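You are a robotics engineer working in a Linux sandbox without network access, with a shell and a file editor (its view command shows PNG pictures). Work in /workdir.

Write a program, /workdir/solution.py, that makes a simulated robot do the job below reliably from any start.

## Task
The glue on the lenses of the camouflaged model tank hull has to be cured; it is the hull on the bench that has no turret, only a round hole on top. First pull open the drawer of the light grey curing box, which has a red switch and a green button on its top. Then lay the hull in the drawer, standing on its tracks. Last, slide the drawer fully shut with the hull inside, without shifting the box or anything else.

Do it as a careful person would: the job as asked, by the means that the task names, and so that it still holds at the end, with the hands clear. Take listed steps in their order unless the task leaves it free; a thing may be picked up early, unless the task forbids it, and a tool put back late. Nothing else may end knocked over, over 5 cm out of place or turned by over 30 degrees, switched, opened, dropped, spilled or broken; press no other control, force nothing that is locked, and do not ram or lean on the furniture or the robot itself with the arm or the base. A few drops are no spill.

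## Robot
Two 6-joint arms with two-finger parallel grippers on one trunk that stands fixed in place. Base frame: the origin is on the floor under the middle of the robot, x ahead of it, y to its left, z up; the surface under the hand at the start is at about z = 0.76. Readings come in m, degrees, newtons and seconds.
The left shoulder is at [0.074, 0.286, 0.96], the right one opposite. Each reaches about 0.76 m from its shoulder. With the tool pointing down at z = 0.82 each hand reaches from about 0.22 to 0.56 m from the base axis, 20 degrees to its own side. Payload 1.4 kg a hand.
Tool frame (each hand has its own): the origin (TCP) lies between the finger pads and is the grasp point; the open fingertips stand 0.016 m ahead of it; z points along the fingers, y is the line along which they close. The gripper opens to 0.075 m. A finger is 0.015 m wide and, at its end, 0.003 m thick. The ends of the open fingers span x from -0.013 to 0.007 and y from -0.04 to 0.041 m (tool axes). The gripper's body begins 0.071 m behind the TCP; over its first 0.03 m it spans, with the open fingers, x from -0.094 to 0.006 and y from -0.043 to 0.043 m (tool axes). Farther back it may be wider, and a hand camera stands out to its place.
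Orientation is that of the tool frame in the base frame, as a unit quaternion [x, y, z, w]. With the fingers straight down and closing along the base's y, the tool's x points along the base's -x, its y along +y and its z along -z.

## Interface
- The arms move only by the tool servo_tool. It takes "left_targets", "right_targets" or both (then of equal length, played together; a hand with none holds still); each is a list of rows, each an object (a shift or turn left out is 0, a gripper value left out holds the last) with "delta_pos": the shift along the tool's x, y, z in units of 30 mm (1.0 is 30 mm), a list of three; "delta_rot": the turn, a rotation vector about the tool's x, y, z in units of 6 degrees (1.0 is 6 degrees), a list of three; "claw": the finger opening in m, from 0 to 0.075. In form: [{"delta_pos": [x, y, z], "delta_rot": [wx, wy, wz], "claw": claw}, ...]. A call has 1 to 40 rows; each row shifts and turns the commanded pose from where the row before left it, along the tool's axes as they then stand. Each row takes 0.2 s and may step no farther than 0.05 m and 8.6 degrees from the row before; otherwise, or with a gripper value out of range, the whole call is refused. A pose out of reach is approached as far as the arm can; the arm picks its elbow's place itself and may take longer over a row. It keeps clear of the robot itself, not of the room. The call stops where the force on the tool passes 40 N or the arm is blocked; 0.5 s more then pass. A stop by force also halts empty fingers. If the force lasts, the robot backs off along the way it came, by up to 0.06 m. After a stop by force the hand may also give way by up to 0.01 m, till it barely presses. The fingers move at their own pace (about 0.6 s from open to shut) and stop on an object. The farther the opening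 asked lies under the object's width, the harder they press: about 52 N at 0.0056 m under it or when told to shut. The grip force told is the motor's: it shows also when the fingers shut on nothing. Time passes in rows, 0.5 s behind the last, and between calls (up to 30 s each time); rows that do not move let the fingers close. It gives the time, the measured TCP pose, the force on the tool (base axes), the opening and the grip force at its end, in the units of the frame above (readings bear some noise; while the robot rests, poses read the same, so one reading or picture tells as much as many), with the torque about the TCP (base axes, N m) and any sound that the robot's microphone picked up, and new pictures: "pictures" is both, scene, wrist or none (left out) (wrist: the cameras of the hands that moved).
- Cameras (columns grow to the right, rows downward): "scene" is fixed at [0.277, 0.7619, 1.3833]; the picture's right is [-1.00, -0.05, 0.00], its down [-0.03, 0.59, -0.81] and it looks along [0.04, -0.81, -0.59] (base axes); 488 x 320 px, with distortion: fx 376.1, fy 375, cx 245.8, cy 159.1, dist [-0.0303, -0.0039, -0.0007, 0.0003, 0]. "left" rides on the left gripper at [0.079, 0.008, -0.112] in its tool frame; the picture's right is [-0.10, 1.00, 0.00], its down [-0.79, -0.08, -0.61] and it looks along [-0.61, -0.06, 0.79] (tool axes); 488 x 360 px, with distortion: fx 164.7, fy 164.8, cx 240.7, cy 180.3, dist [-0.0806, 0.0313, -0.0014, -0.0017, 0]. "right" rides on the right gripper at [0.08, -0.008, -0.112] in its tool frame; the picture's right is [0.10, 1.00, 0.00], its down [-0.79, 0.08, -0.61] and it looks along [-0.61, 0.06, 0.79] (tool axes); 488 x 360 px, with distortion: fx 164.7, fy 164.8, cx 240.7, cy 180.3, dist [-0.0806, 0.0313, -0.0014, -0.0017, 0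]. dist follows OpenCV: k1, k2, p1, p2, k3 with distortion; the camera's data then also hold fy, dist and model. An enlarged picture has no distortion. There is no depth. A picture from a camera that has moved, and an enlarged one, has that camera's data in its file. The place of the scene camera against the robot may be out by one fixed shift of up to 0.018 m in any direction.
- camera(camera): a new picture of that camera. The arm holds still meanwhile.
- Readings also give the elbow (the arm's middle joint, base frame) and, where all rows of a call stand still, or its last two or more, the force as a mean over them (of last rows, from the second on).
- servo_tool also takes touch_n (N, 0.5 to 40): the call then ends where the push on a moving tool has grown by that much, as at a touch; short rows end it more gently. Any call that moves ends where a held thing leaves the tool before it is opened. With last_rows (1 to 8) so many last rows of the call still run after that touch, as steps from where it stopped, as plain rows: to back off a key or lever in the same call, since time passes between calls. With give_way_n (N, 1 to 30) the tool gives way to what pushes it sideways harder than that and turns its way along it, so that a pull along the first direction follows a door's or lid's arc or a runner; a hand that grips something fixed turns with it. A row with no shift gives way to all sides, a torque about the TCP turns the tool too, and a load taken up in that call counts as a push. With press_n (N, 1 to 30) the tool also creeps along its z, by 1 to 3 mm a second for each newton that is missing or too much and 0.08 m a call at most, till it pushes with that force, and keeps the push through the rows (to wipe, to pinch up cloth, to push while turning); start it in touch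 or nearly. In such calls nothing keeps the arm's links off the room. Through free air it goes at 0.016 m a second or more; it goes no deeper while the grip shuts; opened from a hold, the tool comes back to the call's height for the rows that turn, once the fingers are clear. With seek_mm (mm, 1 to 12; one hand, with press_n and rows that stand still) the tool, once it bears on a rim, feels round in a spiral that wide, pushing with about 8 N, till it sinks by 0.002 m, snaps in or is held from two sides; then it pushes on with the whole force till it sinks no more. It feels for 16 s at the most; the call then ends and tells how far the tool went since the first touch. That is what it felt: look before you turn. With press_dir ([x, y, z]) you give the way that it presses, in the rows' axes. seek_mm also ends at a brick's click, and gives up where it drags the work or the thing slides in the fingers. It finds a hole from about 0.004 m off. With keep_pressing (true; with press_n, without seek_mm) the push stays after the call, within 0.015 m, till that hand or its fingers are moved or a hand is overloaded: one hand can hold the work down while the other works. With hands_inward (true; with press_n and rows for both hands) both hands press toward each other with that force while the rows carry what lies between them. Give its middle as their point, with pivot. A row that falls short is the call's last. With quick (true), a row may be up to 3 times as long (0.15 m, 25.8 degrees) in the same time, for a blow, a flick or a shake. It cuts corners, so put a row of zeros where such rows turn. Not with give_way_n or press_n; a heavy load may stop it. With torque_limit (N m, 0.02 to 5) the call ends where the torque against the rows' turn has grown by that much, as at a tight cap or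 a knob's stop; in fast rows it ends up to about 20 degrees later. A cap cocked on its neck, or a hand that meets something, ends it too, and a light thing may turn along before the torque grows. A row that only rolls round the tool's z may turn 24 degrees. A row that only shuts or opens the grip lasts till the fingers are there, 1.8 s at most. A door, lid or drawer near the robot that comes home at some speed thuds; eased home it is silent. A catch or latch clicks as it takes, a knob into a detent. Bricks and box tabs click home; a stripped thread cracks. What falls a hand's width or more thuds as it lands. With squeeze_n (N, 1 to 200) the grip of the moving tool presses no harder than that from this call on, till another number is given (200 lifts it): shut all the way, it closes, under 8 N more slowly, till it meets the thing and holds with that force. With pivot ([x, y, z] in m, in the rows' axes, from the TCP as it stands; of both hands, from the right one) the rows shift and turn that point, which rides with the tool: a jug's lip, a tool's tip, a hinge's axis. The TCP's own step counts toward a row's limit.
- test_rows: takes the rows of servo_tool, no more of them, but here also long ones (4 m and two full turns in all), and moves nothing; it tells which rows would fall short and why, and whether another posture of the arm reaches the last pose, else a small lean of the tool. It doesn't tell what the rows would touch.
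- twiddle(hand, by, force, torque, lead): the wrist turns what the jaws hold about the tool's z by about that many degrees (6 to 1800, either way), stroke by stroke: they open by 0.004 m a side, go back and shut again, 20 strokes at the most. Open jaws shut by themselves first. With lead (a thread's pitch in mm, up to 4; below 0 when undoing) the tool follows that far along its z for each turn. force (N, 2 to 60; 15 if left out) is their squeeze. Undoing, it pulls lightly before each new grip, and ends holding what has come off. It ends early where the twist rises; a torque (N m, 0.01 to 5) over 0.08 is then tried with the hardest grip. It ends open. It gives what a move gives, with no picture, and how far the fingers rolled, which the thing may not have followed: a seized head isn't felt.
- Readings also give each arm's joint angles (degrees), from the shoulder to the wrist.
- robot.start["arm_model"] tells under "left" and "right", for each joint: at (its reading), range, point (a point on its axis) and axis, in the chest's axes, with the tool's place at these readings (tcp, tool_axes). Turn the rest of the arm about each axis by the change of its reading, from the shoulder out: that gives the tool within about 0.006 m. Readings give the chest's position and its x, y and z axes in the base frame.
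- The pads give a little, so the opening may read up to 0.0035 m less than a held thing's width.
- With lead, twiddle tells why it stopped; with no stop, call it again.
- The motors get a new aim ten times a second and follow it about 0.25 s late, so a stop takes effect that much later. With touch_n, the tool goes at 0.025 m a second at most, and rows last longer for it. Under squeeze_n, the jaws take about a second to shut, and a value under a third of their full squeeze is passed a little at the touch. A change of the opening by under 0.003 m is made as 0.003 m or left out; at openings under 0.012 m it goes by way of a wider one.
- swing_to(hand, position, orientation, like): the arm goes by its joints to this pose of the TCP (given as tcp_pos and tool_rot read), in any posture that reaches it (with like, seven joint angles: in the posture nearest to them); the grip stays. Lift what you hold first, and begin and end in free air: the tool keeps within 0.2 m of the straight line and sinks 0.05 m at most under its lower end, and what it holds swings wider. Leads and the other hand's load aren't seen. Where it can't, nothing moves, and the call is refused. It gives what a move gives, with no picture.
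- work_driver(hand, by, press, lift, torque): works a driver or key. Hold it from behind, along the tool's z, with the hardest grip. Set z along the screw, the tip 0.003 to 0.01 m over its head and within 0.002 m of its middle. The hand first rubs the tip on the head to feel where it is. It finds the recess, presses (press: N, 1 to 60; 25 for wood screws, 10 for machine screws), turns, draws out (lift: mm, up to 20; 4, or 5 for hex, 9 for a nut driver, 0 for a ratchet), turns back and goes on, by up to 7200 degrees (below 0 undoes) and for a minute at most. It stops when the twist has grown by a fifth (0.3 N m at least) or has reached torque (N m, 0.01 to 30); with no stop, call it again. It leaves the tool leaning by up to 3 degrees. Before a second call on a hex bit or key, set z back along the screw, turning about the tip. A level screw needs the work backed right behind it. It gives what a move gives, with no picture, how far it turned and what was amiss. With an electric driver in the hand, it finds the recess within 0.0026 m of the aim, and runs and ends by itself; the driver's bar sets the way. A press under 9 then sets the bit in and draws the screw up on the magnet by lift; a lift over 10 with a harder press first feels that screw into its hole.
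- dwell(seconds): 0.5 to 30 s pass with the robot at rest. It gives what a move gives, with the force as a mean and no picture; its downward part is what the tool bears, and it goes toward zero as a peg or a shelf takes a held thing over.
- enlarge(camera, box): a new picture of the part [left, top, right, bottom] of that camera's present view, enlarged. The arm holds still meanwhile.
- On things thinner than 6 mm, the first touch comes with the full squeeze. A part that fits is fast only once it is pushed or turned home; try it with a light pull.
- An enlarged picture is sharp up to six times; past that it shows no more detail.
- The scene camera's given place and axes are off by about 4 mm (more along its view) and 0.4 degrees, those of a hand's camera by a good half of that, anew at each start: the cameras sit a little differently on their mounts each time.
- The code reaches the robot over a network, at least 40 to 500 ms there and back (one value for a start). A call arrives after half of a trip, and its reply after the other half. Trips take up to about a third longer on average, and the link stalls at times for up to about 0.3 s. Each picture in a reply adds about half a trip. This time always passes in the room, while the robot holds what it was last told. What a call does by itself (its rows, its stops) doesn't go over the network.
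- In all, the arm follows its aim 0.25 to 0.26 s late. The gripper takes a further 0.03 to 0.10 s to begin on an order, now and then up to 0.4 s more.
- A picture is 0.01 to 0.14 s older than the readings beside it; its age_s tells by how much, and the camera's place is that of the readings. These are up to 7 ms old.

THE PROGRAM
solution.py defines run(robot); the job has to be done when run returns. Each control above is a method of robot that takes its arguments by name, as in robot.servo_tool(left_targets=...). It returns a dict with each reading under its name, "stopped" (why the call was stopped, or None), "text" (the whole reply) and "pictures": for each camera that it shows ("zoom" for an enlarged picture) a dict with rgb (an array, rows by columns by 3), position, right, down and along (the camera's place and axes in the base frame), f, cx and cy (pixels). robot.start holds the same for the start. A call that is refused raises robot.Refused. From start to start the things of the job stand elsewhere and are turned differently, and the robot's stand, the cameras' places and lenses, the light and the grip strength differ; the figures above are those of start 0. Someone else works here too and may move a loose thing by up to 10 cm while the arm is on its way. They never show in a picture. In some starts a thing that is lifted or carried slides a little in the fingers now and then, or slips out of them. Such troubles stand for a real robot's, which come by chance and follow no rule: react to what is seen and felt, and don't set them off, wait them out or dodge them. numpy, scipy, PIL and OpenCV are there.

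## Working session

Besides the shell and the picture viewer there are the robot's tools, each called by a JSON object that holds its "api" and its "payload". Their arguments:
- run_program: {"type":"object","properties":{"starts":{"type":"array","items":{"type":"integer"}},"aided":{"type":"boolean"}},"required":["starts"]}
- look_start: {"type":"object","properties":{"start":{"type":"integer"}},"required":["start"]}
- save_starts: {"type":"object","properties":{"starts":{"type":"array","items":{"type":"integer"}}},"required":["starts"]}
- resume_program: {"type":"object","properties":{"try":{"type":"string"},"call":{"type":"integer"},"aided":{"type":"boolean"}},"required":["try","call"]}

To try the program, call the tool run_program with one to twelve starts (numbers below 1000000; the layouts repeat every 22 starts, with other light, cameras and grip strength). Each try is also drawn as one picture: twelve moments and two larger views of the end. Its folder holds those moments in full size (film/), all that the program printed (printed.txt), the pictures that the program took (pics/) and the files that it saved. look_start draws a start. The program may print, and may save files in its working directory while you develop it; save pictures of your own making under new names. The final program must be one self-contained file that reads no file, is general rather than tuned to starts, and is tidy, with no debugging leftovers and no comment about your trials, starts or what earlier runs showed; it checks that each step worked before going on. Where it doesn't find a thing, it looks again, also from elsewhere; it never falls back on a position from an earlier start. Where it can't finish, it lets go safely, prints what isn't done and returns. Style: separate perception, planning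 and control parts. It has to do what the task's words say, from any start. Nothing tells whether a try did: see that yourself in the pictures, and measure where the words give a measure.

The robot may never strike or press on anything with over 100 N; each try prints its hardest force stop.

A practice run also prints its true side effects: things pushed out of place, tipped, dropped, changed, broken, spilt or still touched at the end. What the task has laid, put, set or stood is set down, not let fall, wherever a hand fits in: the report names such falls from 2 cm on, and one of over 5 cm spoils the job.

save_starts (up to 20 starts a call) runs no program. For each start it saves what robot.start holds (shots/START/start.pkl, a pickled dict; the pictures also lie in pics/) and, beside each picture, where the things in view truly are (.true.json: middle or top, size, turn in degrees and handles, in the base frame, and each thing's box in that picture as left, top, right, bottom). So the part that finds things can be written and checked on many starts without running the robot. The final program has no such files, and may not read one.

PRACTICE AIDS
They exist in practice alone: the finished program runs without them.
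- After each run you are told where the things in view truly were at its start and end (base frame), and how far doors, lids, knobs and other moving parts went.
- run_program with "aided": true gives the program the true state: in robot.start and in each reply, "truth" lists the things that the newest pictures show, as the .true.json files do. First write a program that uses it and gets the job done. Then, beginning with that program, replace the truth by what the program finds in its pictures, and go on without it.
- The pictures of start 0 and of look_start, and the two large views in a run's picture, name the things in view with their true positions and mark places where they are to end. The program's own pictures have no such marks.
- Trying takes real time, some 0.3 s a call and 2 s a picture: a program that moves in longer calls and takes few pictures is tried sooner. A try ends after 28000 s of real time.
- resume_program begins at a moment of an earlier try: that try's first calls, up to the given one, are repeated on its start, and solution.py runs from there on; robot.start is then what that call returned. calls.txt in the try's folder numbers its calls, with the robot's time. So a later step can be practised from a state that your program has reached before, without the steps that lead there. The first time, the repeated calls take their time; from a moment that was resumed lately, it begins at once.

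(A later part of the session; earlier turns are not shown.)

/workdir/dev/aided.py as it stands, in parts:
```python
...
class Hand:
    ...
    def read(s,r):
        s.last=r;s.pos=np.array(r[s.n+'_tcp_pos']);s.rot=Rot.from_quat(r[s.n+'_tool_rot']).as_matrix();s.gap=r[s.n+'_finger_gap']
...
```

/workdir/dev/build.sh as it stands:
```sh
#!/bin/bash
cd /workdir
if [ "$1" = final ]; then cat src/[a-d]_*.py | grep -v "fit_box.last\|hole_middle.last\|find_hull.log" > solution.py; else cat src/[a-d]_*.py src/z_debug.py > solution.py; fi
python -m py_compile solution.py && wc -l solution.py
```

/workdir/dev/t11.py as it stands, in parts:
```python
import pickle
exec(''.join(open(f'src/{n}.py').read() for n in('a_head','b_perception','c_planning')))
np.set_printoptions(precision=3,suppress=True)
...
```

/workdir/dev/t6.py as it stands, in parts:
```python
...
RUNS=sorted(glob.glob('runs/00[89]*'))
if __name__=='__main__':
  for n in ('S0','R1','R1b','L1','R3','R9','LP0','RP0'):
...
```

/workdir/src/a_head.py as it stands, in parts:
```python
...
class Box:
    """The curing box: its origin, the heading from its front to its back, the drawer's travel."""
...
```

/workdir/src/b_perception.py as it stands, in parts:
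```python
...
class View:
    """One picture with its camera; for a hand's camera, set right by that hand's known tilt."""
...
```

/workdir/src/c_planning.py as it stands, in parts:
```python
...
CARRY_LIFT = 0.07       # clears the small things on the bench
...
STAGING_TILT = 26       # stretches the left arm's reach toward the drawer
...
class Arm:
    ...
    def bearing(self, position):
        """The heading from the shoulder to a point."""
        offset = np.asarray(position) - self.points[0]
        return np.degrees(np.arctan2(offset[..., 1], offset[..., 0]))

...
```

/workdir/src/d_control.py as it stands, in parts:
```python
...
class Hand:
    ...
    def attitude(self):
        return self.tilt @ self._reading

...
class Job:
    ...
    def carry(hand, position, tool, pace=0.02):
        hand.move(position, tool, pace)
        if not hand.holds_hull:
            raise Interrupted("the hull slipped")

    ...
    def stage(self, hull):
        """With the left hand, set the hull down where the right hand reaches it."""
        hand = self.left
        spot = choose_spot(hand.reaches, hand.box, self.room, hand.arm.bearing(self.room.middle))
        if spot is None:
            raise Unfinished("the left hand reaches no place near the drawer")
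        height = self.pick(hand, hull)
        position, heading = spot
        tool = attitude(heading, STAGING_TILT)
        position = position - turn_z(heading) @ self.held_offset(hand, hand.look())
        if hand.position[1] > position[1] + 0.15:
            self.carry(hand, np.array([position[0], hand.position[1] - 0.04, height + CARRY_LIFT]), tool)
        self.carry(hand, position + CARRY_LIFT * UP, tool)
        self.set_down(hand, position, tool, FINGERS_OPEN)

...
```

```bash
cd /workdir; cut -c1-190 runs/010_start1/log.txt
```

```text
    find_box v1 [ 594.  -184.6  760.5] head 0.0 travel 0.0
   2.9 l [335.  349.6 978.3] err [-0.8  0.9 -1.7] att [10.  14.   0.3] F [1.2 0.6 1.6] gap 74.9 fly<rest<make_way_for<view_from  
   4.5 r [ 434.2 -187.1  978.3] err [ 0.8 -2.4 -1.7] att [-0.1 30.4  0. ] F [5.3 1.1 2. ] gap 74.9 fly<view_from<study_box<locate_box  
    find_box v2 [ 626.5 -173.2  760.5] head 2.7 travel 0.0
    fit_box v2 [ 605.5 -175.1  766.6] head 0.1 travel -0.1 tilt [0.9 2.5] score 164 panel 0.94
  10.1 r [ 453.7 -174.8  913.4] err [0.1 0.6 0.8] att [ 89.7   0.1 -11.9] F [-0.2 -0.7 -0.6] gap 74.9 fly<take_handle<open_drawer<run  
   grip 0.028 -> 27.7 0.1 [ 453.7 -174.2  912.4]
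  12.5 r [ 466.1 -172.4  870.4] err [2.5 3.  7.8] att [ 90.1   0.5 -13.3] F [1.  1.3 2.6] gap 27.7 settle<take_handle<open_drawer<run  
  13.4 r [ 463.2 -175.8  862.1] err [-0.4 -0.4 -0.5] att [ 90.3  -0.2 -11.9] F [2.7 1.9 2.5] gap 27.7 settle<take_handle<open_drawer<run  
    fit_box v3 [ 602.5 -173.3  763.5] head 0.4 travel -0.1 tilt [-0.5 -0. ] score 128 panel 0.88
  15.4 r [ 470.4 -175.9  835.5] err [-0.2 -1.6  1. ] att [ 90.2  -0.4 -11.8] F [-0.9  1.   1.1] gap 27.7 take_handle<open_drawer<run<<module>  
  16.9 r [ 470.6 -173.9  808.4] err [ 0.   0.4 -1.1] att [ 90.5  -0.1 -11.8] F [-1.9 -0.9  2.8] gap 27.7 settle<take_handle<open_drawer<run  
   grip 0.0 -> 8.2 5.5 [ 471.3 -174.4  805.1]
   grip 0.014 -> 14.4 0.0 [ 471.4 -174.3  805.1]
  22.1 r [ 424.4 -173.2  804. ] err [ 3.   1.5 -1.1] att [ 91.1  -0.2 -12.2] F [ 5.8  2.2 -2. ] gap 14.4 shift<pull_drawer<open_drawer<run  
  24.1 r [ 373.2 -172.7  804. ] err [-1.2  0.9  0. ] att [ 91.2  -0.1 -11.9] F [ 4.6  1.1 -2. ] gap 14.4 shift<pull_drawer<open_drawer<run  
  25.9 r [ 330.  -172.6  804.8] err [0.7 0.4 0.8] att [ 91.2  -0.3 -11.9] F [ 4.4  2.4 -1.4] gap 14.4 shift<pull_drawer<open_drawer<run  
  26.8 r [ 330.4 -174.6  805.3] err [-5.6 -2.   0.5] att [ 90.9  -0.5 -11.6] F [-1.2 -1.5 -1.3] gap 14.4 shift<pull_drawer<open_drawer<run  
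   grip 0.028 -> 28.5 0.0 [ 330.6 -174.7  805.4]
  29.6 r [ 313.2 -176.4  884.8] err [-2.4 -1.6 -5.2] att [ 91.2  -0.7 -11. ] F [-1.  -2.4 -3.5] gap 28.5 shift<leave_handle<open_drawer<run  
  33.4 r [ 318.4 -175.9 1044.4] err [ 2.3 -0.4 -0.5] att [ 0.2 35.   0.1] F [ 0.4 -1.6 -5.4] gap 28.5 fly<view_from<study_box<locate_box  
   grip 0.075 -> 74.9 0.0 [ 318.6 -176.6 1045.9]
    find_box v4 [ 619.6 -175.7  760.5] head -0.9 travel 0.0
    fit_box v4 [ 612.  -175.8  765.7] head -0.3 travel 143.5 tilt [-0. -0.] score 123 panel 0.95
    find_hull v5 (array([424., 378., 781.]), 69) 0.9/0.79
  39.6 r [ 333.3 -343.5  980.4] err [-2.4  5.   0.4] att [-10.2  15.7  -0.2] F [-3.8 -0.4 -2.9] gap 74.9 fly<rest<make_way_for<view_from  
  42.6 l [ 318.1    5.8 1067.8] err [-1.8  4.1  2. ] att [-48.8  43.2   0.8] F [ 1.7 -2.   1.3] gap 74.9 fly<view_from<study_box<study_staging_area  
    find_box v6 None
    fit_box v6 [ 589.6 -194.4  771.5] head -0.2 travel 140.2 tilt [4.1 0.7] score 80 panel 0.81
  46.9 l [265.2   9.  940.3] err [ 0.9 -5.6  5.8] att [-55.   22.8   0.6] F [-0.3  0.9  1.5] gap 74.9 fly<view_from<study_staging_area<study_hull  
  50.5 l [410.4 374.  906.9] err [ 1.3 -0.8 -8.5] att [10.9 17.7  0. ] F [-4.2 -1.3 -1.5] gap 74.9 fly<view_from<study_hull<locate_hull  
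    find_hull v9 (array([434.5, 378.3, 781. ]), 69) 1.7/0.89
    choose_spot [301.9 -56.2 781. ] -102 middle [294.9 -28.2 760. ]
  54.0 l [436.  378.5 862.9] err [1.5 0.2 1.9] att [69.9 26.  -0.3] F [ 0.9  0.4 -0.1] gap 74.9 hover_over<pick<stage<load_hull  
  55.4 l [436.1 378.2 820.9] err [ 1.6 -0.1  4.9] att [69.2 26.1 -0.3] F [-0.1  0.1  1.2] gap 74.9 settle<hover_over<pick<stage  
  56.2 l [433.7 378.8 815.4] err [-0.8  0.5 -0.6] att [68.9 26.   0.2] F [-0.2 -0.4  0.9] gap 74.9 settle<hover_over<pick<stage  
    find_hull v10 (array([449.1, 473.6, 781. ]), 68) 2.0/0.85
  57.7 l [431.  378.2 844.6] err [ -2.7  -0.6 -10.8] att [68.4 25.4  1.4] F [ 0.   0.7 -2.9] gap 74.9 shift<hover_over<pick<stage  
  59.2 l [451.9 474.2 870.3] err [2.8 0.6 9.3] att [68.3 26.8 -0.7] F [-5.4 -2.4  0.6] gap 74.9 hover_over<pick<stage<load_hull  
  60.7 l [449.4 473.2 816.6] err [ 0.3 -0.4  0.6] att [67.8 26.2 -0.3] F [0.5 0.5 0.3] gap 74.9 settle<hover_over<pick<stage  
    find_hull v11 (array([448.6, 475.9, 781. ]), 68) 2.2/0.89
  62.0 l [447.7 476.2 803.2] err [-0.9  0.3  0.2] att [67.9 25.7  0.1] F [-5.  -1.4  1. ] gap 74.9 settle<pick<stage<load_hull  
  64.1 l [448.9 477.  781.5] err [0.3 1.1 8.5] att [67.8 26.1  0. ] F [-1.1 -0.8  7. ] gap 74.9 touch_down<pick<stage<load_hull  
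  64.9 l [448.6 477.5 781. ] err [-0.3  0.5  4.5] att [67.9 26.2  0.1] F [-1.5 -2.2 10.1] gap 74.9 shift<touch_down<pick<stage  
  66.0 l [448.4 477.6 782.3] err [ -0.2   0.1 -11.7] att [67.9 26.2  0.2] F [2.7 0.1 3.3] gap 74.9 shift<touch_down<pick<stage  
    find_hull v12 (array([450.2, 478.9, 781. ]), 68) 2.2/0.87
   grip 0.0 -> 49.5 26.1 [446.2 477.5 781.8]
  70.0 l [441.8 474.4 835.7] err [ -4.4  -3.1 -15.3] att [67.6 24.8  1.2] F [ 0.3 -1.5 -4.4] gap 49.5 carry<pick<stage<load_hull  
    find_hull v13 (array([446.6, 472. , 835.7]), 68) 2.0/0.82
  75.5 l [323.8 437.7 855.5] err [22.   3.3  4.5] att [-80.7  24.7   0.5] F [-3.5 -2.8 -1.2] gap 49.5 carry<stage<load_hull<run  ['left hand out of reach, approached as far as the arm can: r
  81.2 l [300.8 -52.8 849.2] err [-1.   3.8 -1.8] att [-102.8   25.6    0.3] F [-4.5  4.  -0.6] gap 49.5 carry<stage<load_hull<run  
  83.0 l [303.3 -56.8 802.6] err [ 1.5 -0.2  3.6] att [-102.8   25.8    0.3] F [-0.2 -0.4  0.9] gap 49.5 settle<set_down<stage<load_hull  
  83.8 l [300.9 -55.9 799. ] err [-0.9  0.7  0. ] att [-102.3   26.1   -0.1] F [0.3 0.1 1.3] gap 49.5 settle<set_down<stage<load_hull  
  85.7 l [302.1 -57.1 784.1] err [ 0.3 -0.5 11.1] att [-102.1   26.3   -0.1] F [-2.4  3.6  7.6] gap 49.5 touch_down<set_down<stage<load_hull  
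  86.5 l [301.5 -57.8 783.6] err [-0.6 -0.7  4.5] att [-102.    26.5   -0.3] F [-3.8  5.4 11. ] gap 49.5 shift<touch_down<set_down<stage  
  87.6 l [302.4 -57.1 785.1] err [  0.9   0.7 -14.1] att [-101.9   26.5   -0.2] F [-0.2  0.8  1.4] gap 49.5 shift<touch_down<set_down<stage  
   grip 0.075 -> 74.9 0.1 [302.7 -57.8 785. ]
  90.6 l [298.9 -58.1 877.9] err [ -3.8  -0.3 -12.1] att [-101.9   25.8   -0.9] F [ 0.3  1.1 -3.9] gap 74.9 shift<rise<release<set_down  
  94.7 l [337.6 346.9 984.9] err [ 1.8 -1.8  4.9] att [ 9.6 15.5 -0.6] F [-4.3 -1.1 -2.4] gap 74.9 fly<rest<make_way_for<view_from  
  97.5 r [309.1 -56.5 920. ] err [-1.5 -6.4  4.6] att [44.4 18.1  0.4] F [-1.7 -1.6  0.6] gap 74.9 fly<view_from<study_hull<locate_hull  
    find_hull v15 (array([312.3, -31.7, 781. ]), 76) 1.6/0.58
 100.0 r [313.6 -28.5 863.4] err [1.3 3.2 2.4] att [76.1  0.4  0.2] F [-5.8 -7.1 -0.2] gap 74.9 hover_over<pick<lay_in_tray<load_hull  
 101.4 r [313.5 -28.9 819.9] err [1.2 2.8 3.9] att [76.2  0.5 -0.4] F [-2.1 -1.3  1.6] gap 74.9 settle<hover_over<pick<lay_in_tray  
 102.2 r [312.  -31.8 814.7] err [-0.3 -0.1 -1.3] att [76.2 -0.3  0. ] F [-3.3 -3.5  0.5] gap 74.9 settle<hover_over<pick<lay_in_tray  
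    find_hull v16 (array([306.9, -31.7, 781. ]), 79) 1.4/0.73
 103.5 r [308.4 -34.6 801.2] err [ 1.5 -2.9 -1.8] att [78.4 -0.2  0.1] F [-4.4 -4.   0.7] gap 74.9 settle<pick<lay_in_tray<load_hull  
 104.3 r [307.2 -31.4 801. ] err [ 0.3  0.3 -2. ] att [79.   0.  -0.1] F [ 0.9 -0.2  1. ] gap 74.9 settle<pick<lay_in_tray<load_hull  
 106.2 r [306.8 -30.3 778.2] err [-0.1  1.4  5.2] att [79.   0.5 -0.3] F [-1.7 -2.   4.3] gap 74.5 touch_down<pick<lay_in_tray<load_hull  
 107.0 r [306.8 -30.3 778. ] err [0.  0.  4.8] att [79.   0.5 -0.3] F [-0.2 -2.1  5.4] gap 74.5 shift<touch_down<pick<lay_in_tray  
 108.1 r [306.3 -31.1 779. ] err [-0.5 -0.8 -9. ] att [79.   0.2 -0.2] F [-0.3 -1.1  1.1] gap 74.9 shift<touch_down<pick<lay_in_tray  
    find_hull v17 (array([305.7, -29.9, 781. ]), 78) 1.6/0.71
   grip 0.0 -> 49.5 23.5 [306.2 -31.2 778.9]
 112.0 r [303.2 -33.9 839. ] err [-3.  -2.7 -9. ] att [79.5 -1.4  0.7] F [-0.8 -0.4 -2.6] gap 49.5 carry<pick<lay_in_tray<load_hull  
 113.0 r [305.2   0.7 854.1] err [1.8 0.2 7.4] att [79.7 -0.3 -0. ] F [-2.8 -4.6 -1.2] gap 49.5 carry<lay_in_tray<load_hull<run  
 115.0 r [434.5   1.4 838.4] err [-4.4  1.6  1.7] att [ 89.   -0.3 -11.4] F [-5.6 -6.9 -1.3] gap 49.5 carry<lay_in_tray<load_hull<run  
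 117.5 r [ 441.2 -175.9  824.9] err [ 3.2 -1.  -6.8] att [89.8 -0.6  0.6] F [-2.  -0.9 -2.4] gap 49.5 carry<lay_in_tray<load_hull<run  
    find_hull v18 (array([ 441.2, -175.6,  824.9]), 90) 1.4/0.89
    fit_box v18 [ 600.8 -171.7  761.6] head 1.1 travel 141.6 tilt [ 0.1 -0.2] score 61 panel 0.76
 119.1 r [ 427.7 -177.   812. ] err [-0.3 -1.8 -0.6] att [90.8  0.1 -0. ] F [ 3.1  0.6 -2.1] gap 49.5 settle<set_down<lay_in_tray<load_hull  
 120.9 r [ 431.9 -171.7  797. ] err [ 3.9  3.5 10.4] att [91.2  0.6 -1.4] F [0.1 0.1 1. ] gap 49.5 touch_down<set_down<lay_in_tray<load_hull  
 121.8 r [ 431.2 -171.6  790.9] err [-0.7  0.1 -1.1] att [91.3  0.6 -1.4] F [0.9 0.1 1.8] gap 49.5 shift<touch_down<set_down<lay_in_tray  
 122.6 r [ 431.2 -171.5  790.5] err [0.  0.1 4.6] att [91.3  0.5 -1.5] F [ 0.3 -0.8  3.7] gap 49.5 shift<touch_down<set_down<lay_in_tray  
 123.6 r [ 427.1 -174.3  791.6] err [ -4.1  -2.8 -12.8] att [91.3 -0.  -0.4] F [-2.7 -0.4 -0.7] gap 49.5 shift<touch_down<set_down<lay_in_tray  
   grip 0.068 -> 68.6 0.1 [ 427.8 -173.8  793.1]
 126.7 r [ 427.5 -175.7  887.5] err [-0.3 -1.9 -2.5] att [91.1 -0.1 -0. ] F [ 2.8  1.6 -2.3] gap 68.6 shift<rise<release<set_down  
    fit_box v19 [ 602.9 -170.3  761.3] head 1.1 travel 137.8 tilt [-0.3  0.1] score 116 panel 0.88
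    find_hull v20 (array([ 429.2, -174.7,  794.3]), 91) 1.4/0.89
 129.1 r [ 307.2 -173.6  904.4] err [4.1 2.7 4.4] att [ 91.9   0.5 -12.4] F [ 3.6  1.8 -0.6] gap 68.6 fly<push_drawer<shut_drawer<run  
   grip 0.0 -> 0.0 0.6 [ 306.2 -175.3  904.4]
 136.2 r [ 305.  -172.6  807.6] err [1.9 3.7 3.3] att [ 91.    0.6 -12.6] F [-0.6 -0.2  2.6] gap 0.0 settle<push_drawer<shut_drawer<run  
 137.0 r [ 301.3 -177.3  803.5] err [-1.8 -1.  -0.8] att [ 91.   -0.  -12.3] F [-0.7  0.3  2.3] gap 0.0 settle<push_drawer<shut_drawer<run  
 138.6 r [ 323.8 -178.5  801.8] err [-2.5 -2.7 -2.5] att [ 90.7  -0.2 -12. ] F [-3.  -1.1  1.4] gap 0.0 push_drawer<shut_drawer<run<<module>  
 140.3 r [ 343.9 -178.7  802.8] err [-4.8 -3.3 -1.5] att [ 91.5  -0.9 -10.7] F [-6.1 -3.1  0.6] gap 0.0 push_drawer<shut_drawer<run<<module>  
 141.9 r [ 367.9 -174.3  804.5] err [-0.9  0.7  0.2] att [ 91.3  -0.3 -11.6] F [-0.9  0.5  0. ] gap 0.0 push_drawer<shut_drawer<run<<module>  
 143.5 r [ 393.6 -174.   805.1] err [0.7 0.5 0.8] att [ 90.7   0.3 -12.2] F [-2.8 -1.6  0. ] gap 0.0 push_drawer<shut_drawer<run<<module>  
 145.2 r [ 418.3 -174.4  805.1] err [-0.3 -0.4  0.8] att [ 91.    0.3 -12.1] F [-4.9 -1.9  0.2] gap 0.0 push_drawer<shut_drawer<run<<module>  
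 146.8 r [ 443.1 -172.3  805.1] err [-0.2  1.2  0.8] att [ 91.2  -0.2 -12.2] F [-6.9 -3.1 -0.3] gap 0.0 push_drawer<shut_drawer<run<<module>  
 148.4 r [ 450.2 -171.8  805.4] err [3.1 1.6 1.1] att [ 91.5   0.2 -12.3] F [-4.1 -1.   0.1] gap 0.0 push_drawer<shut_drawer<run<<module>  
 150.1 r [ 452.6 -172.6  803.9] err [-1.6  0.7 -0.4] att [ 91.4   0.5 -12.2] F [-4.5 -1.5  0.3] gap 0.0 push_drawer<shut_drawer<run<<module>  
 151.7 r [ 455.5 -172.7  804.2] err [-1.1  0.5 -0.1] att [ 91.3  -0.2 -11.3] F [-6.6 -3.1  2.4] gap 0.0 push_drawer<shut_drawer<run<<module>  
 153.3 r [ 461.5 -171.4  804.7] err [2.  1.8 0.4] att [ 91.    0.2 -12.2] F [-5.  -0.6  1.1] gap 0.0 push_drawer<shut_drawer<run<<module>  ['heard: click']
 154.2 r [ 461.6 -171.5  804.7] err [-2.9 -0.2  0. ] att [ 91.    0.  -11.9] F [-5.5 -1.8  1.2] gap 0.0 shift<push_drawer<shut_drawer<run  
 155.6 r [ 443.9 -173.8  799.6] err [ 8.  -1.8 -5.1] att [ 91.4  -0.  -12.1] F [ 4.7  1.9 -1.5] gap 0.0 shift<push_drawer<shut_drawer<run  
 157.7 r [ 439.8 -173.7  885.9] err [-4.1  0.1 -4.1] att [ 91.3  -0.2 -11.9] F [ 1.8  0.9 -1.9] gap 0.0 shift<rise<fly<view_from  
 161.1 r [ 443.9 -172.8  986.2] err [1.5 0.7 5.4] att [ 1.3 31.1  0. ] F [4.3 0.9 1.1] gap 0.0 fly<view_from<study_box<locate_box  
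   grip 0.075 -> 74.9 0.1 [ 443.5 -172.5  986.1]
    find_box v21 [ 614.8 -174.3  760.5] head 2.1 travel 0.0
    fit_box v21 [ 605.6 -175.3  767. ] head -0.0 travel -0.1 tilt [0.5 0.3] score 171 panel 0.95
 166.3 r [ 337.8 -348.7  980.8] err [ 2.1 -0.2  0.8] att [-10.3  15.7   0.1] F [ 0.   1.3 -0.2] gap 74.9 fly<rest<stand_clear<run  
```

View /workdir/runs/010_start1/film.png

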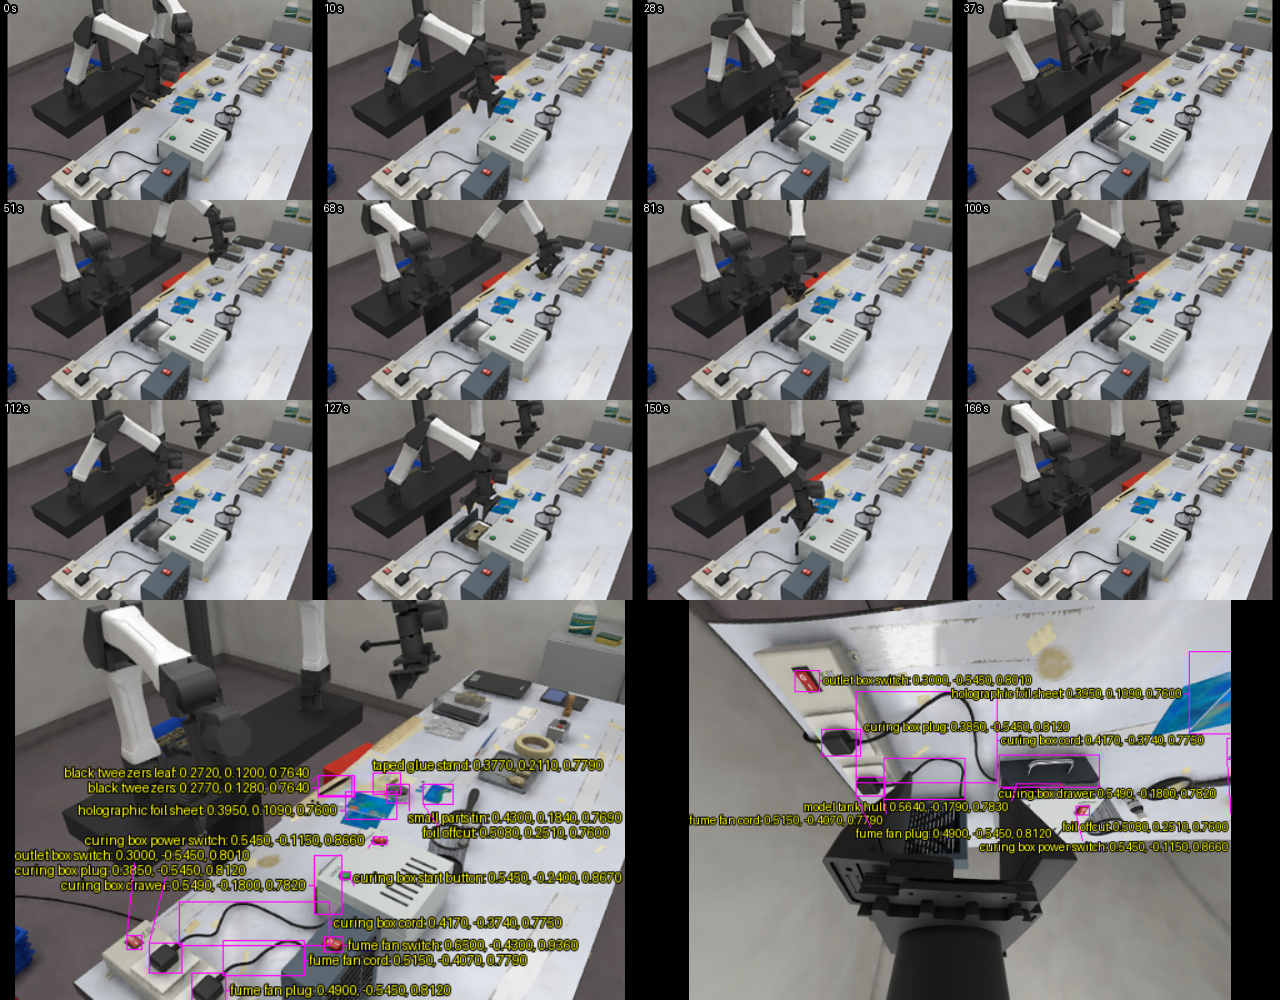

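```bash
cd /workdir; python - <<'E'
s=open('src/d_control.py').read()
s=s.replace('''            self.carry(hand, np.array([position[0], hand.position[1] - 0.04, height + CARRY_LIFT]), tool)
''','''            lane = np.array([position[0], hand.position[1] - 0.04, height + CARRY_LIFT])
            self.carry(hand, lane, attitude(hand.arm.bearing(lane), STAGING_TILT))
''')
open('src/d_control.py','w').write(s)
E
dev/build.sh
cat > dev/lib.py <<'E'
import pickle,glob,sys
from types import SimpleNamespace as NS
exec(''.join(open(f'/workdir/src/{n}.py').read() for n in('a_head','b_perception','c_planning')))
np.set_printoptions(precision=1,suppress=True,linewidth=160)
def load(d,n):
    p,h,b=pickle.load(open(f'{d}/v{n:02d}.pkl','rb'));v=View(p,h and NS(**h));v.rgb=p['rgb'];v.box=b and Box(**b);v.hand=h;return v
def grid(ims,cols,out='/workdir/dev/v.png'):
    H=max(i.shape[0] for i in ims);W=max(i.shape[1] for i in ims)
    ims=[np.pad(i,((0,H-i.shape[0]),(0,W-i.shape[1]),(0,0))) for i in ims]
    while len(ims)%cols: ims.append(ims[0]*0)
    cv2.imwrite(out,np.vstack([np.hstack(ims[r:r+cols]) for r in range(0,len(ims),cols)]))
def tag(im,t): im=np.ascontiguousarray(im);cv2.putText(im,t,(4,14),0,.45,(0,255,255));return im
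if __name__=='__main__':
    ims=[]
    for a in sys.argv[2:]:
        d,ns=a.split(':')
        for n in ns.split(','): ims.append(tag(load('/workdir/runs/'+d,int(n)).rgb[...,::-1],f'{d} v{n}'))
    grid(ims,int(sys.argv[1]))
E
python dev/lib.py 4 010_start1:2,4,6,7,8,12,14,15,16,17,18,19; ls runs/010_start1/*.pkl | wc -l
```

```text
1203 solution.py
21
```

View /workdir/dev/v.png

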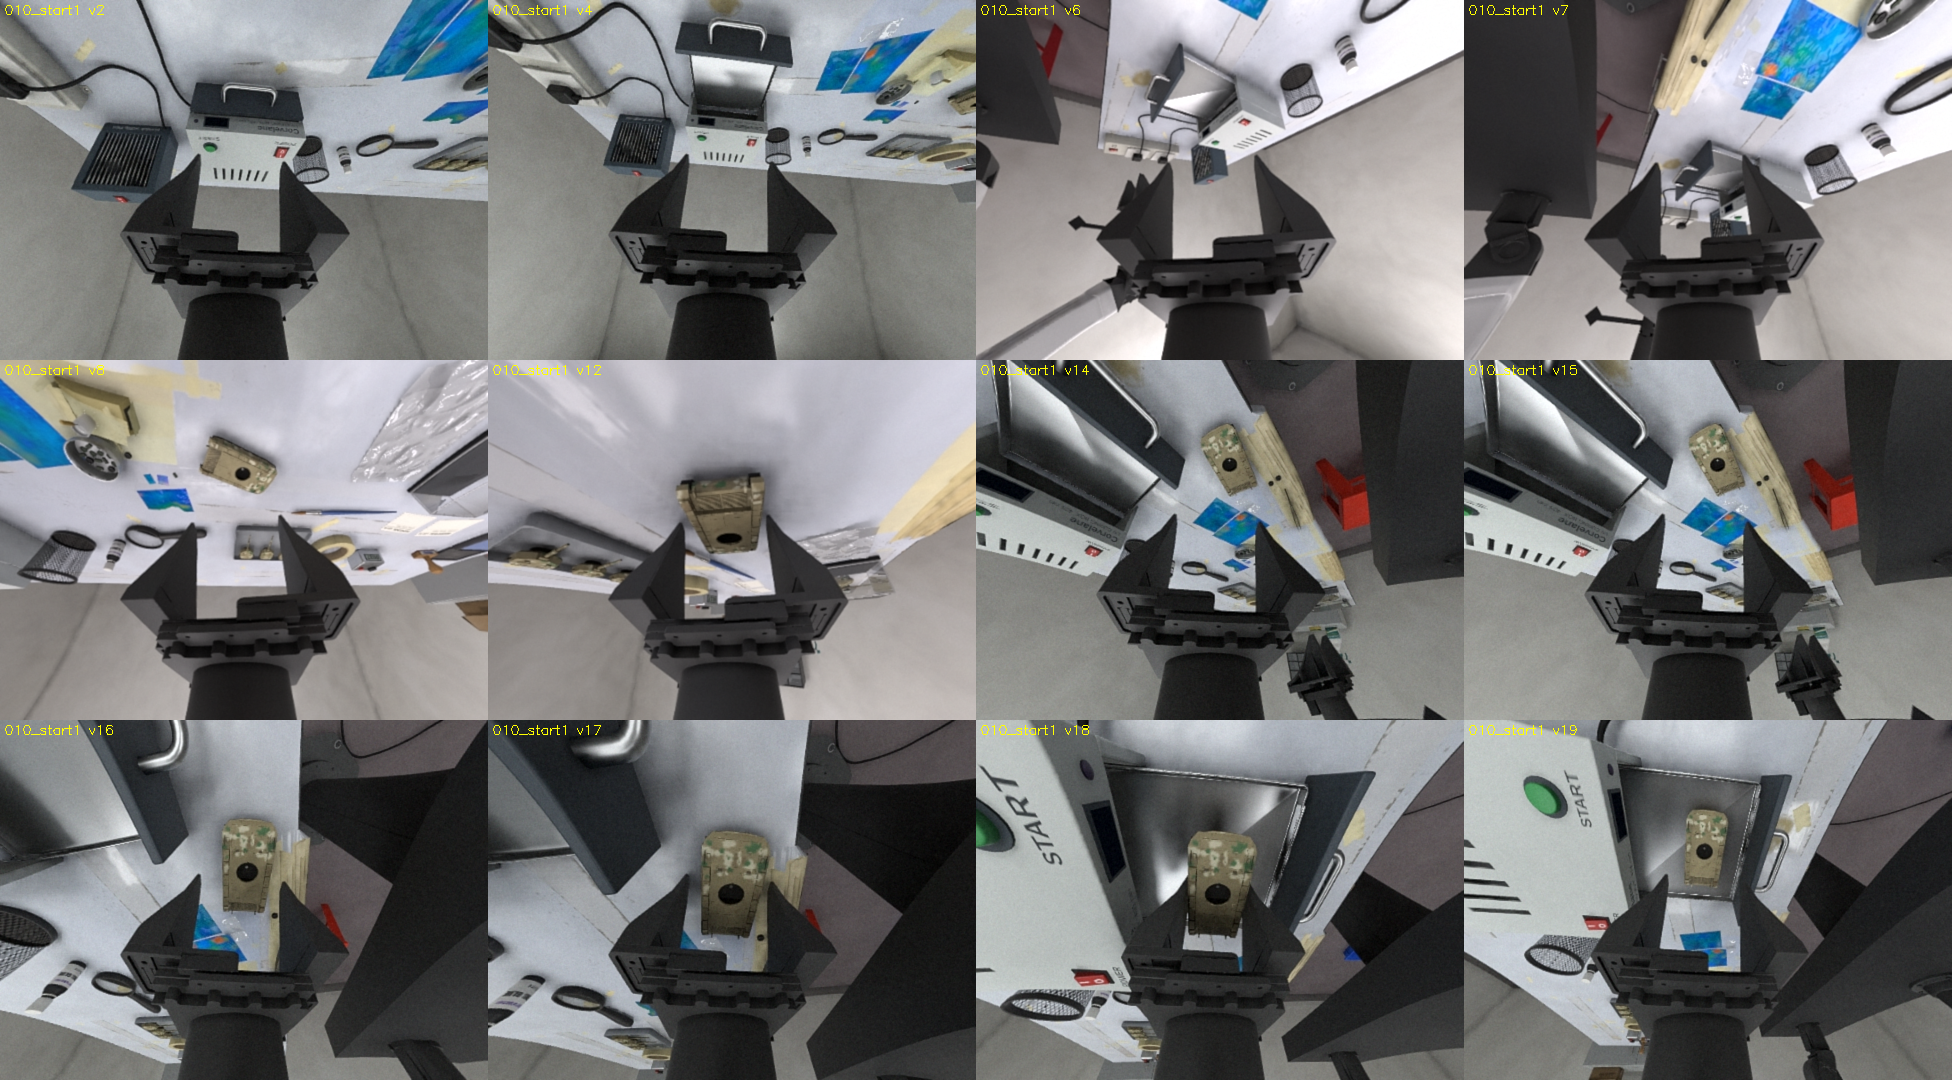

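```bash
cd /workdir && cat dev/build.sh && wc -l src/*.py && cat src/a_head.py src/c_planning.py
```

```text
#!/bin/bash
cd /workdir
if [ "$1" = final ]; then cat src/[a-d]_*.py | grep -v "fit_box.last\|hole_middle.last\|find_hull.log" > solution.py; else cat src/[a-d]_*.py src/z_debug.py > solution.py; fi
python -m py_compile solution.py && wc -l solution.py
   86 src/a_head.py
  373 src/b_perception.py
  222 src/c_planning.py
  474 src/d_control.py
   48 src/z_debug.py
 1203 total
"""Cure the tank hull: open the curing box's drawer, lay the hull in it and slide it shut.

The right hand works the drawer.  Where it cannot reach the hull, the left hand first sets the
hull down on a free spot of the bench that both hands reach.
"""
from dataclasses import dataclass, replace
from itertools import chain

import cv2
import numpy as np
from scipy.spatial.transform import Rotation

# ---------------------------------------------------------------------------------------------
# Shapes of the things, in metres
# ---------------------------------------------------------------------------------------------

BENCH_Z = 0.76
UP = np.array([0.0, 0.0, 1.0])

# The box's frame: origin on the bench under its middle, x toward its back, z up.
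BOX_HALF = 0.095
BOX_TOP = 0.105
BUTTON = np.array([-0.055, -0.060, 0.107])
SWITCH = np.array([-0.055, 0.065, 0.106])
VENTS_X, VENTS_Y, VENT_HALF = (0.018, 0.074), 0.0188 * np.arange(-3, 4), 0.003
DISPLAY_Y, DISPLAY_Z = (-0.0685, -0.029), (0.074, 0.0955)
PANEL_X, PANEL_HALF, PANEL_Z = (-0.1025, -0.095), 0.092, (0.005, 0.0695)
HANDLE = np.array([-0.132, 0.0, 0.046])
HANDLE_HALF = 0.045
TRAY_HALF, TRAY_FLOOR = 0.075, 0.012
DRAWER_STROKE = 0.15

HULL_LENGTH, HULL_WIDTH, HULL_HEIGHT = 0.104, 0.050, 0.021
HOLE_RADIUS = 0.010

FINGERS_OPEN = 0.075
FINGERTIP = 0.016


def cuboid(xs, ys, zs):
    return np.array([[x, y, z] for x in xs for y in ys for z in zs])


def turn_z(degrees):
    cos, sin = np.cos(np.radians(degrees)), np.sin(np.radians(degrees))
    return np.array([[cos, -sin, 0], [sin, cos, 0], [0, 0, 1]])


def direction(heading):
    return turn_z(heading)[:, 0]


def nearest_heading(axis, wanted):
    """Of the two headings along an axis, the one nearer to the wanted heading."""
    return wanted + (axis - wanted + 90) % 180 - 90


@dataclass(frozen=True)
class Box:
    """The curing box: its origin, the heading from its front to its back, the drawer's travel."""
    origin: np.ndarray
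    heading: float
    travel: float = 0.0

    def place(self, points):
        return self.origin + np.asarray(points) @ turn_z(self.heading).T

    def local(self, points):
        return (np.asarray(points) - self.origin) @ turn_z(self.heading)

    @property
    def outward(self):
        return -direction(self.heading)

    @property
    def handle(self):
        return self.place(HANDLE) + self.travel * self.outward


@dataclass(frozen=True)
class Hull:
    """The middle of the hull's deck and the heading of its long axis."""
    top: np.ndarray
    axis: float


# ---------------------------------------------------------------------------------------------
# Planning
# ---------------------------------------------------------------------------------------------

DOWNWARD = np.diag([-1.0, 1.0, -1.0])
CAMERA_IN_TOOL = np.array([0.079, 0.0, -0.112])
CLEAR_SIGHT = 12        # degrees from the fingers' axis to the middle of the unobstructed picture
CRUISE_Z = BENCH_Z + BOX_TOP + 0.025
CARRY_LIFT = 0.07       # clears the small things on the bench
ENTRY_LIFT = 0.045      # clears the rails of the drawer's tray
STAGING_TILT = 26       # stretches the left arm's reach toward the drawer
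HANDLE_LEAN = -12       # keeps the gripper off the box's front


def attitude(heading, tilt=0.0, lean=0.0):
    """Fingers down, closing across the heading; tilted toward the heading, leant to its left."""
    return Rotation.from_euler("ZYX", [heading, -tilt, lean], degrees=True).as_matrix() @ DOWNWARD


def attitude_angles(tool):
    return Rotation.from_matrix(tool @ DOWNWARD).as_euler("ZYX", degrees=True) * [1, -1, 1]


class Arm:
    """One arm's kinematics, to tell which poses it reaches."""

    def __init__(self, start, side):
        model = start["arm_model"][side]
        chest, axes = np.array(start["chest position"]), np.array(start["chest axes"])
        limits = np.radians(np.array(model["range"]) - np.array(model["at"])[:, None])
        moves = limits[:, 1] > limits[:, 0]
        self.limits = limits[moves] + np.radians([3, -3])
        self.points = chest + np.array(model["point"])[moves] @ axes
        self.axes = np.array(model["axis"])[moves] @ axes
        self.axes /= np.linalg.norm(self.axes, axis=1, keepdims=True)
        self.tcp = chest + np.array(model["tcp"]) @ axes
        self.tool = Rotation.from_matrix((np.array(model["tool_axes"]) @ axes).T)

    def bearing(self, position):
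        """The heading from the shoulder to a point."""
        offset = np.asarray(position) - self.points[0]
        return np.degrees(np.arctan2(offset[..., 1], offset[..., 0]))

    def _forward(self, joints):
        turn, shift = Rotation.identity(len(joints)), np.zeros((len(joints), 3))
        points, axes = [], []
        for point, axis, angles in zip(self.points, self.axes, joints.T):
            points.append(turn.apply(point) + shift)
            axes.append(turn.apply(axis))
            turn = turn * Rotation.from_rotvec(np.outer(angles, axis))
            shift = points[-1] - turn.apply(point)
        tcp = turn.apply(self.tcp) + shift
        columns = [np.hstack([np.cross(axis, tcp - point), 0.2 * axis])
                   for point, axis in zip(points, axes)]
        return tcp, turn * self.tool, np.stack(columns, 2)

    def reaches(self, positions, tools):
        """For each pose, whether the joints can take it."""
        positions, tools = np.array(positions), Rotation.from_matrix(np.array(tools))
        joints = np.zeros((len(positions), len(self.axes)))
        joints[:, 0] = np.radians(self.bearing(positions) - self.bearing(self.tcp)) * self.axes[0, 2]
        joints[:, -1] = self.limits[-1].mean()
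        for _ in range(30):
            tcp, tool, slope = self._forward(joints)
            miss = np.hstack([positions - tcp, 0.2 * (tools * tool.inv()).as_rotvec()])
            across = slope.transpose(0, 2, 1)
            step = np.linalg.solve(across @ slope + 1e-4 * np.eye(len(self.axes)),
                                   across @ miss[..., None])[..., 0]
            step /= np.maximum(1, np.abs(step).max(1, keepdims=True) / 0.3)
            joints = np.clip(joints + step, *self.limits.T)
        return np.linalg.norm(miss, axis=1) < 0.001


def look_pose(target, heading, slant, distance):
    """The hand's pose from which its camera sees a target, slant degrees from straight above."""
    sight = np.sin(np.radians(slant)) * direction(heading) - np.cos(np.radians(slant)) * UP
    tool = attitude(heading, slant - CLEAR_SIGHT)
    return target - distance * sight - tool @ CAMERA_IN_TOOL, tool


def bench_point(arm, heading, distance):
    return np.append(arm.points[0][:2], BENCH_Z) + distance * direction(heading)


def rest_pose(arm):
    heading = 10 * np.sign(arm.points[0][1])
    return bench_point(arm, heading, 0.28) + 0.22 * UP, attitude(heading, 15)


def search_poses(arm):
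    """Poses that between them show the bench on this arm's side."""
    for distance, slant in ((0.33, 27), (0.58, 48)):
        for heading in (0, -30, 30):
            yield look_pose(bench_point(arm, heading, distance), heading, slant, 0.4)


def box_look_poses(arm, box):
    """Poses that show the box's top and the drawer's panel together."""
    target = box.place([-BOX_HALF - 0.3 * box.travel, 0, 0.07])
    from_side = abs(arm.bearing(target) - box.heading) > 30
    heading = arm.bearing(target) if from_side else box.heading
    slant, distance = (55, 0.45) if from_side else (43 + 30 * box.travel, 0.28 + 0.7 * box.travel)
    for farther, steeper in ((0, 0), (0.05, 6)):
        yield look_pose(target, heading, slant - steeper, distance + farther)


def tray_middle(box):
    """Where the hull is to stand: a little nearer to the low panel than to the box's front."""
    return box.place([-BOX_HALF - 0.55 * box.travel, 0, TRAY_FLOOR])


def over_tray(box, points, margin=0.0):
    local = box.local(points)
    return bool(np.all((np.abs(local[..., 1]) <= TRAY_HALF + margin) & (local[..., 0] <= 0)
                       & (local[..., 0] >= -BOX_HALF - box.travel - margin)))


def ground_height(box, point):
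    return box.origin[2] + TRAY_FLOOR if over_tray(box, point) else BENCH_Z


def stands_in_tray(box, hull):
    corners = cuboid((-HULL_LENGTH / 2, HULL_LENGTH / 2), (-HULL_WIDTH / 2, HULL_WIDTH / 2), (0,))
    return over_tray(box, hull.top + corners @ turn_z(hull.axis).T, 0.002)


def route_to_tray(box, start):
    """Points on the bench that lead round the panel's end to the open side of the tray."""
    x, y, _ = box.local(start)
    lane = np.sign(y) * (PANEL_HALF + np.hypot(HULL_LENGTH, HULL_WIDTH) / 2 + 0.025)
    entry = box.local(tray_middle(box))[0]
    return box.place([[x, y if abs(y) > abs(lane) else lane, 0], [entry, lane, 0]])


def box_clearance(box, points, tray=False):
    """How far the nearest of some points is from the box, its panel, its handle and its tray."""
    front, face = -BOX_HALF - box.travel, PANEL_X[0] - box.travel
    solids = [(-BOX_HALF, BOX_HALF, BOX_HALF, BOX_TOP), (face, front, PANEL_HALF, PANEL_Z[1]),
              (HANDLE[0] - box.travel - 0.005, face, HANDLE_HALF, HANDLE[2] + 0.005)]
    if tray:
        solids.append((front, -BOX_HALF, TRAY_HALF, 2 * TRAY_FLOOR))
    local = box.local(points)
    gaps = [np.linalg.norm(local - np.clip(local, [near, -half, -1], [far, half, top]), axis=-1)
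            for near, far, half, top in solids]
    return np.min(gaps, axis=(0, -1))


def gripper_surface(opening):
    """Points on the outside of the gripper and its camera, in the tool's frame."""
    depth = np.linspace(0, 1, 10)
    finger = np.stack([0 * depth, opening / 2 + 0.003 + 0.025 * depth, FINGERTIP - 0.075 * depth], 1)
    body = cuboid(np.linspace(-0.094, 0, 5), (-0.043, 0, 0.043), (-0.071,))
    camera = cuboid((0.06, 0.1), (-0.025, 0.025), (-0.095,))
    return np.vstack([finger, finger * [1, -1, 1], body, camera])


def grip_height(ground, tool):
    """The TCP's height when the open fingertips touch the ground."""
    return ground + FINGERTIP + 0.005 + FINGERS_OPEN / 2 * abs(tool[2, 1])


@dataclass(frozen=True)
class Grasp:
    position: np.ndarray
    tool: np.ndarray
    opening: float


def choose_grasp(reaches, box, hull, heading, tilt, leans):
    """The plainest grasp across the hull that the arm reaches, clear of the box; else None."""
    first = nearest_heading(hull.axis, heading)
    headings = (first, first - 180 * np.sign(first - heading))
    ground = hull.top[2] - HULL_HEIGHT
    grasps = []
    for opening, along in ((FINGERS_OPEN, 0), (0.066, 0), (0.066, 0.02), (0.066, -0.02)):
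        for lean in leans:
            for turned in headings:
                tool = attitude(turned, tilt, lean)
                middle = hull.top + along * direction(turned)
                position = np.append(middle[:2], grip_height(ground, tool))
                if box_clearance(box, position + gripper_surface(opening) @ tool.T) > 0.004:
                    grasps.append(Grasp(position, tool, opening))
    if not grasps:
        return None
    positions, tools = np.array([g.position for g in grasps]), [g.tool for g in grasps]
    usable = reaches(positions, tools) & reaches(positions + (CARRY_LIFT + 0.01) * UP, tools)
    return grasps[np.argmax(usable)] if usable.any() else None


def staging_area(arm, box):
    """The middle of the bench's part beside the open drawer, on this arm's side."""
    side = np.sign(box.local(arm.points[0])[1])
    corner = box.place([PANEL_X[0] - box.travel, side * PANEL_HALF, 0])
    return np.append((corner - 0.09 * direction(arm.bearing(corner)))[:2], BENCH_Z)


def choose_spot(reaches, box, room, bearing):
    """The roomiest place and heading near the drawer at which the arm can set the hull down."""
    steps = np.arange(-0.07, 0.0701, 0.007)
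    places = room.middle + cuboid(steps, steps, (0,))
    footprint = np.vstack([
        cuboid(np.linspace(-0.5, 0.5, 12) * HULL_LENGTH, np.linspace(-0.5, 0.5, 6) * HULL_WIDTH, (0,)),
        cuboid((-0.008, 0.008), (-FINGERS_OPEN / 2, FINGERS_OPEN / 2), (0,))])
    spots = []
    for heading in bearing + np.arange(-60, 61, 12):
        tool = attitude(heading, STAGING_TILT)
        tcps = places + grip_height(0, tool) * UP
        covered = places[:, None] + footprint @ turn_z(heading).T
        solid = np.concatenate([covered, tcps[:, None] + gripper_surface(FINGERS_OPEN) @ tool.T], 1)
        clear = np.minimum(room.clearance(covered).min(1), box_clearance(box, solid, tray=True) - 0.008)
        merit = (np.minimum(clear, 0.025) - 0.02 * room.litter(covered).mean(1)
                 - 0.03 * np.linalg.norm(places - room.middle, axis=1))
        spots += [(value, tcp, heading, tool) for value, tcp in zip(merit, tcps)]
    spots.sort(key=lambda spot: -spot[0])
    for first in range(0, len(spots), 200):
        _, tcps, headings, tools = zip(*spots[first:first + 200])
        usable = reaches(np.array(tcps) + (CARRY_LIFT + 0.02) * UP, tools)
        if usable.any():
            return tcps[np.argmax(usable)], headings[np.argmax(usable)]
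    return None
```

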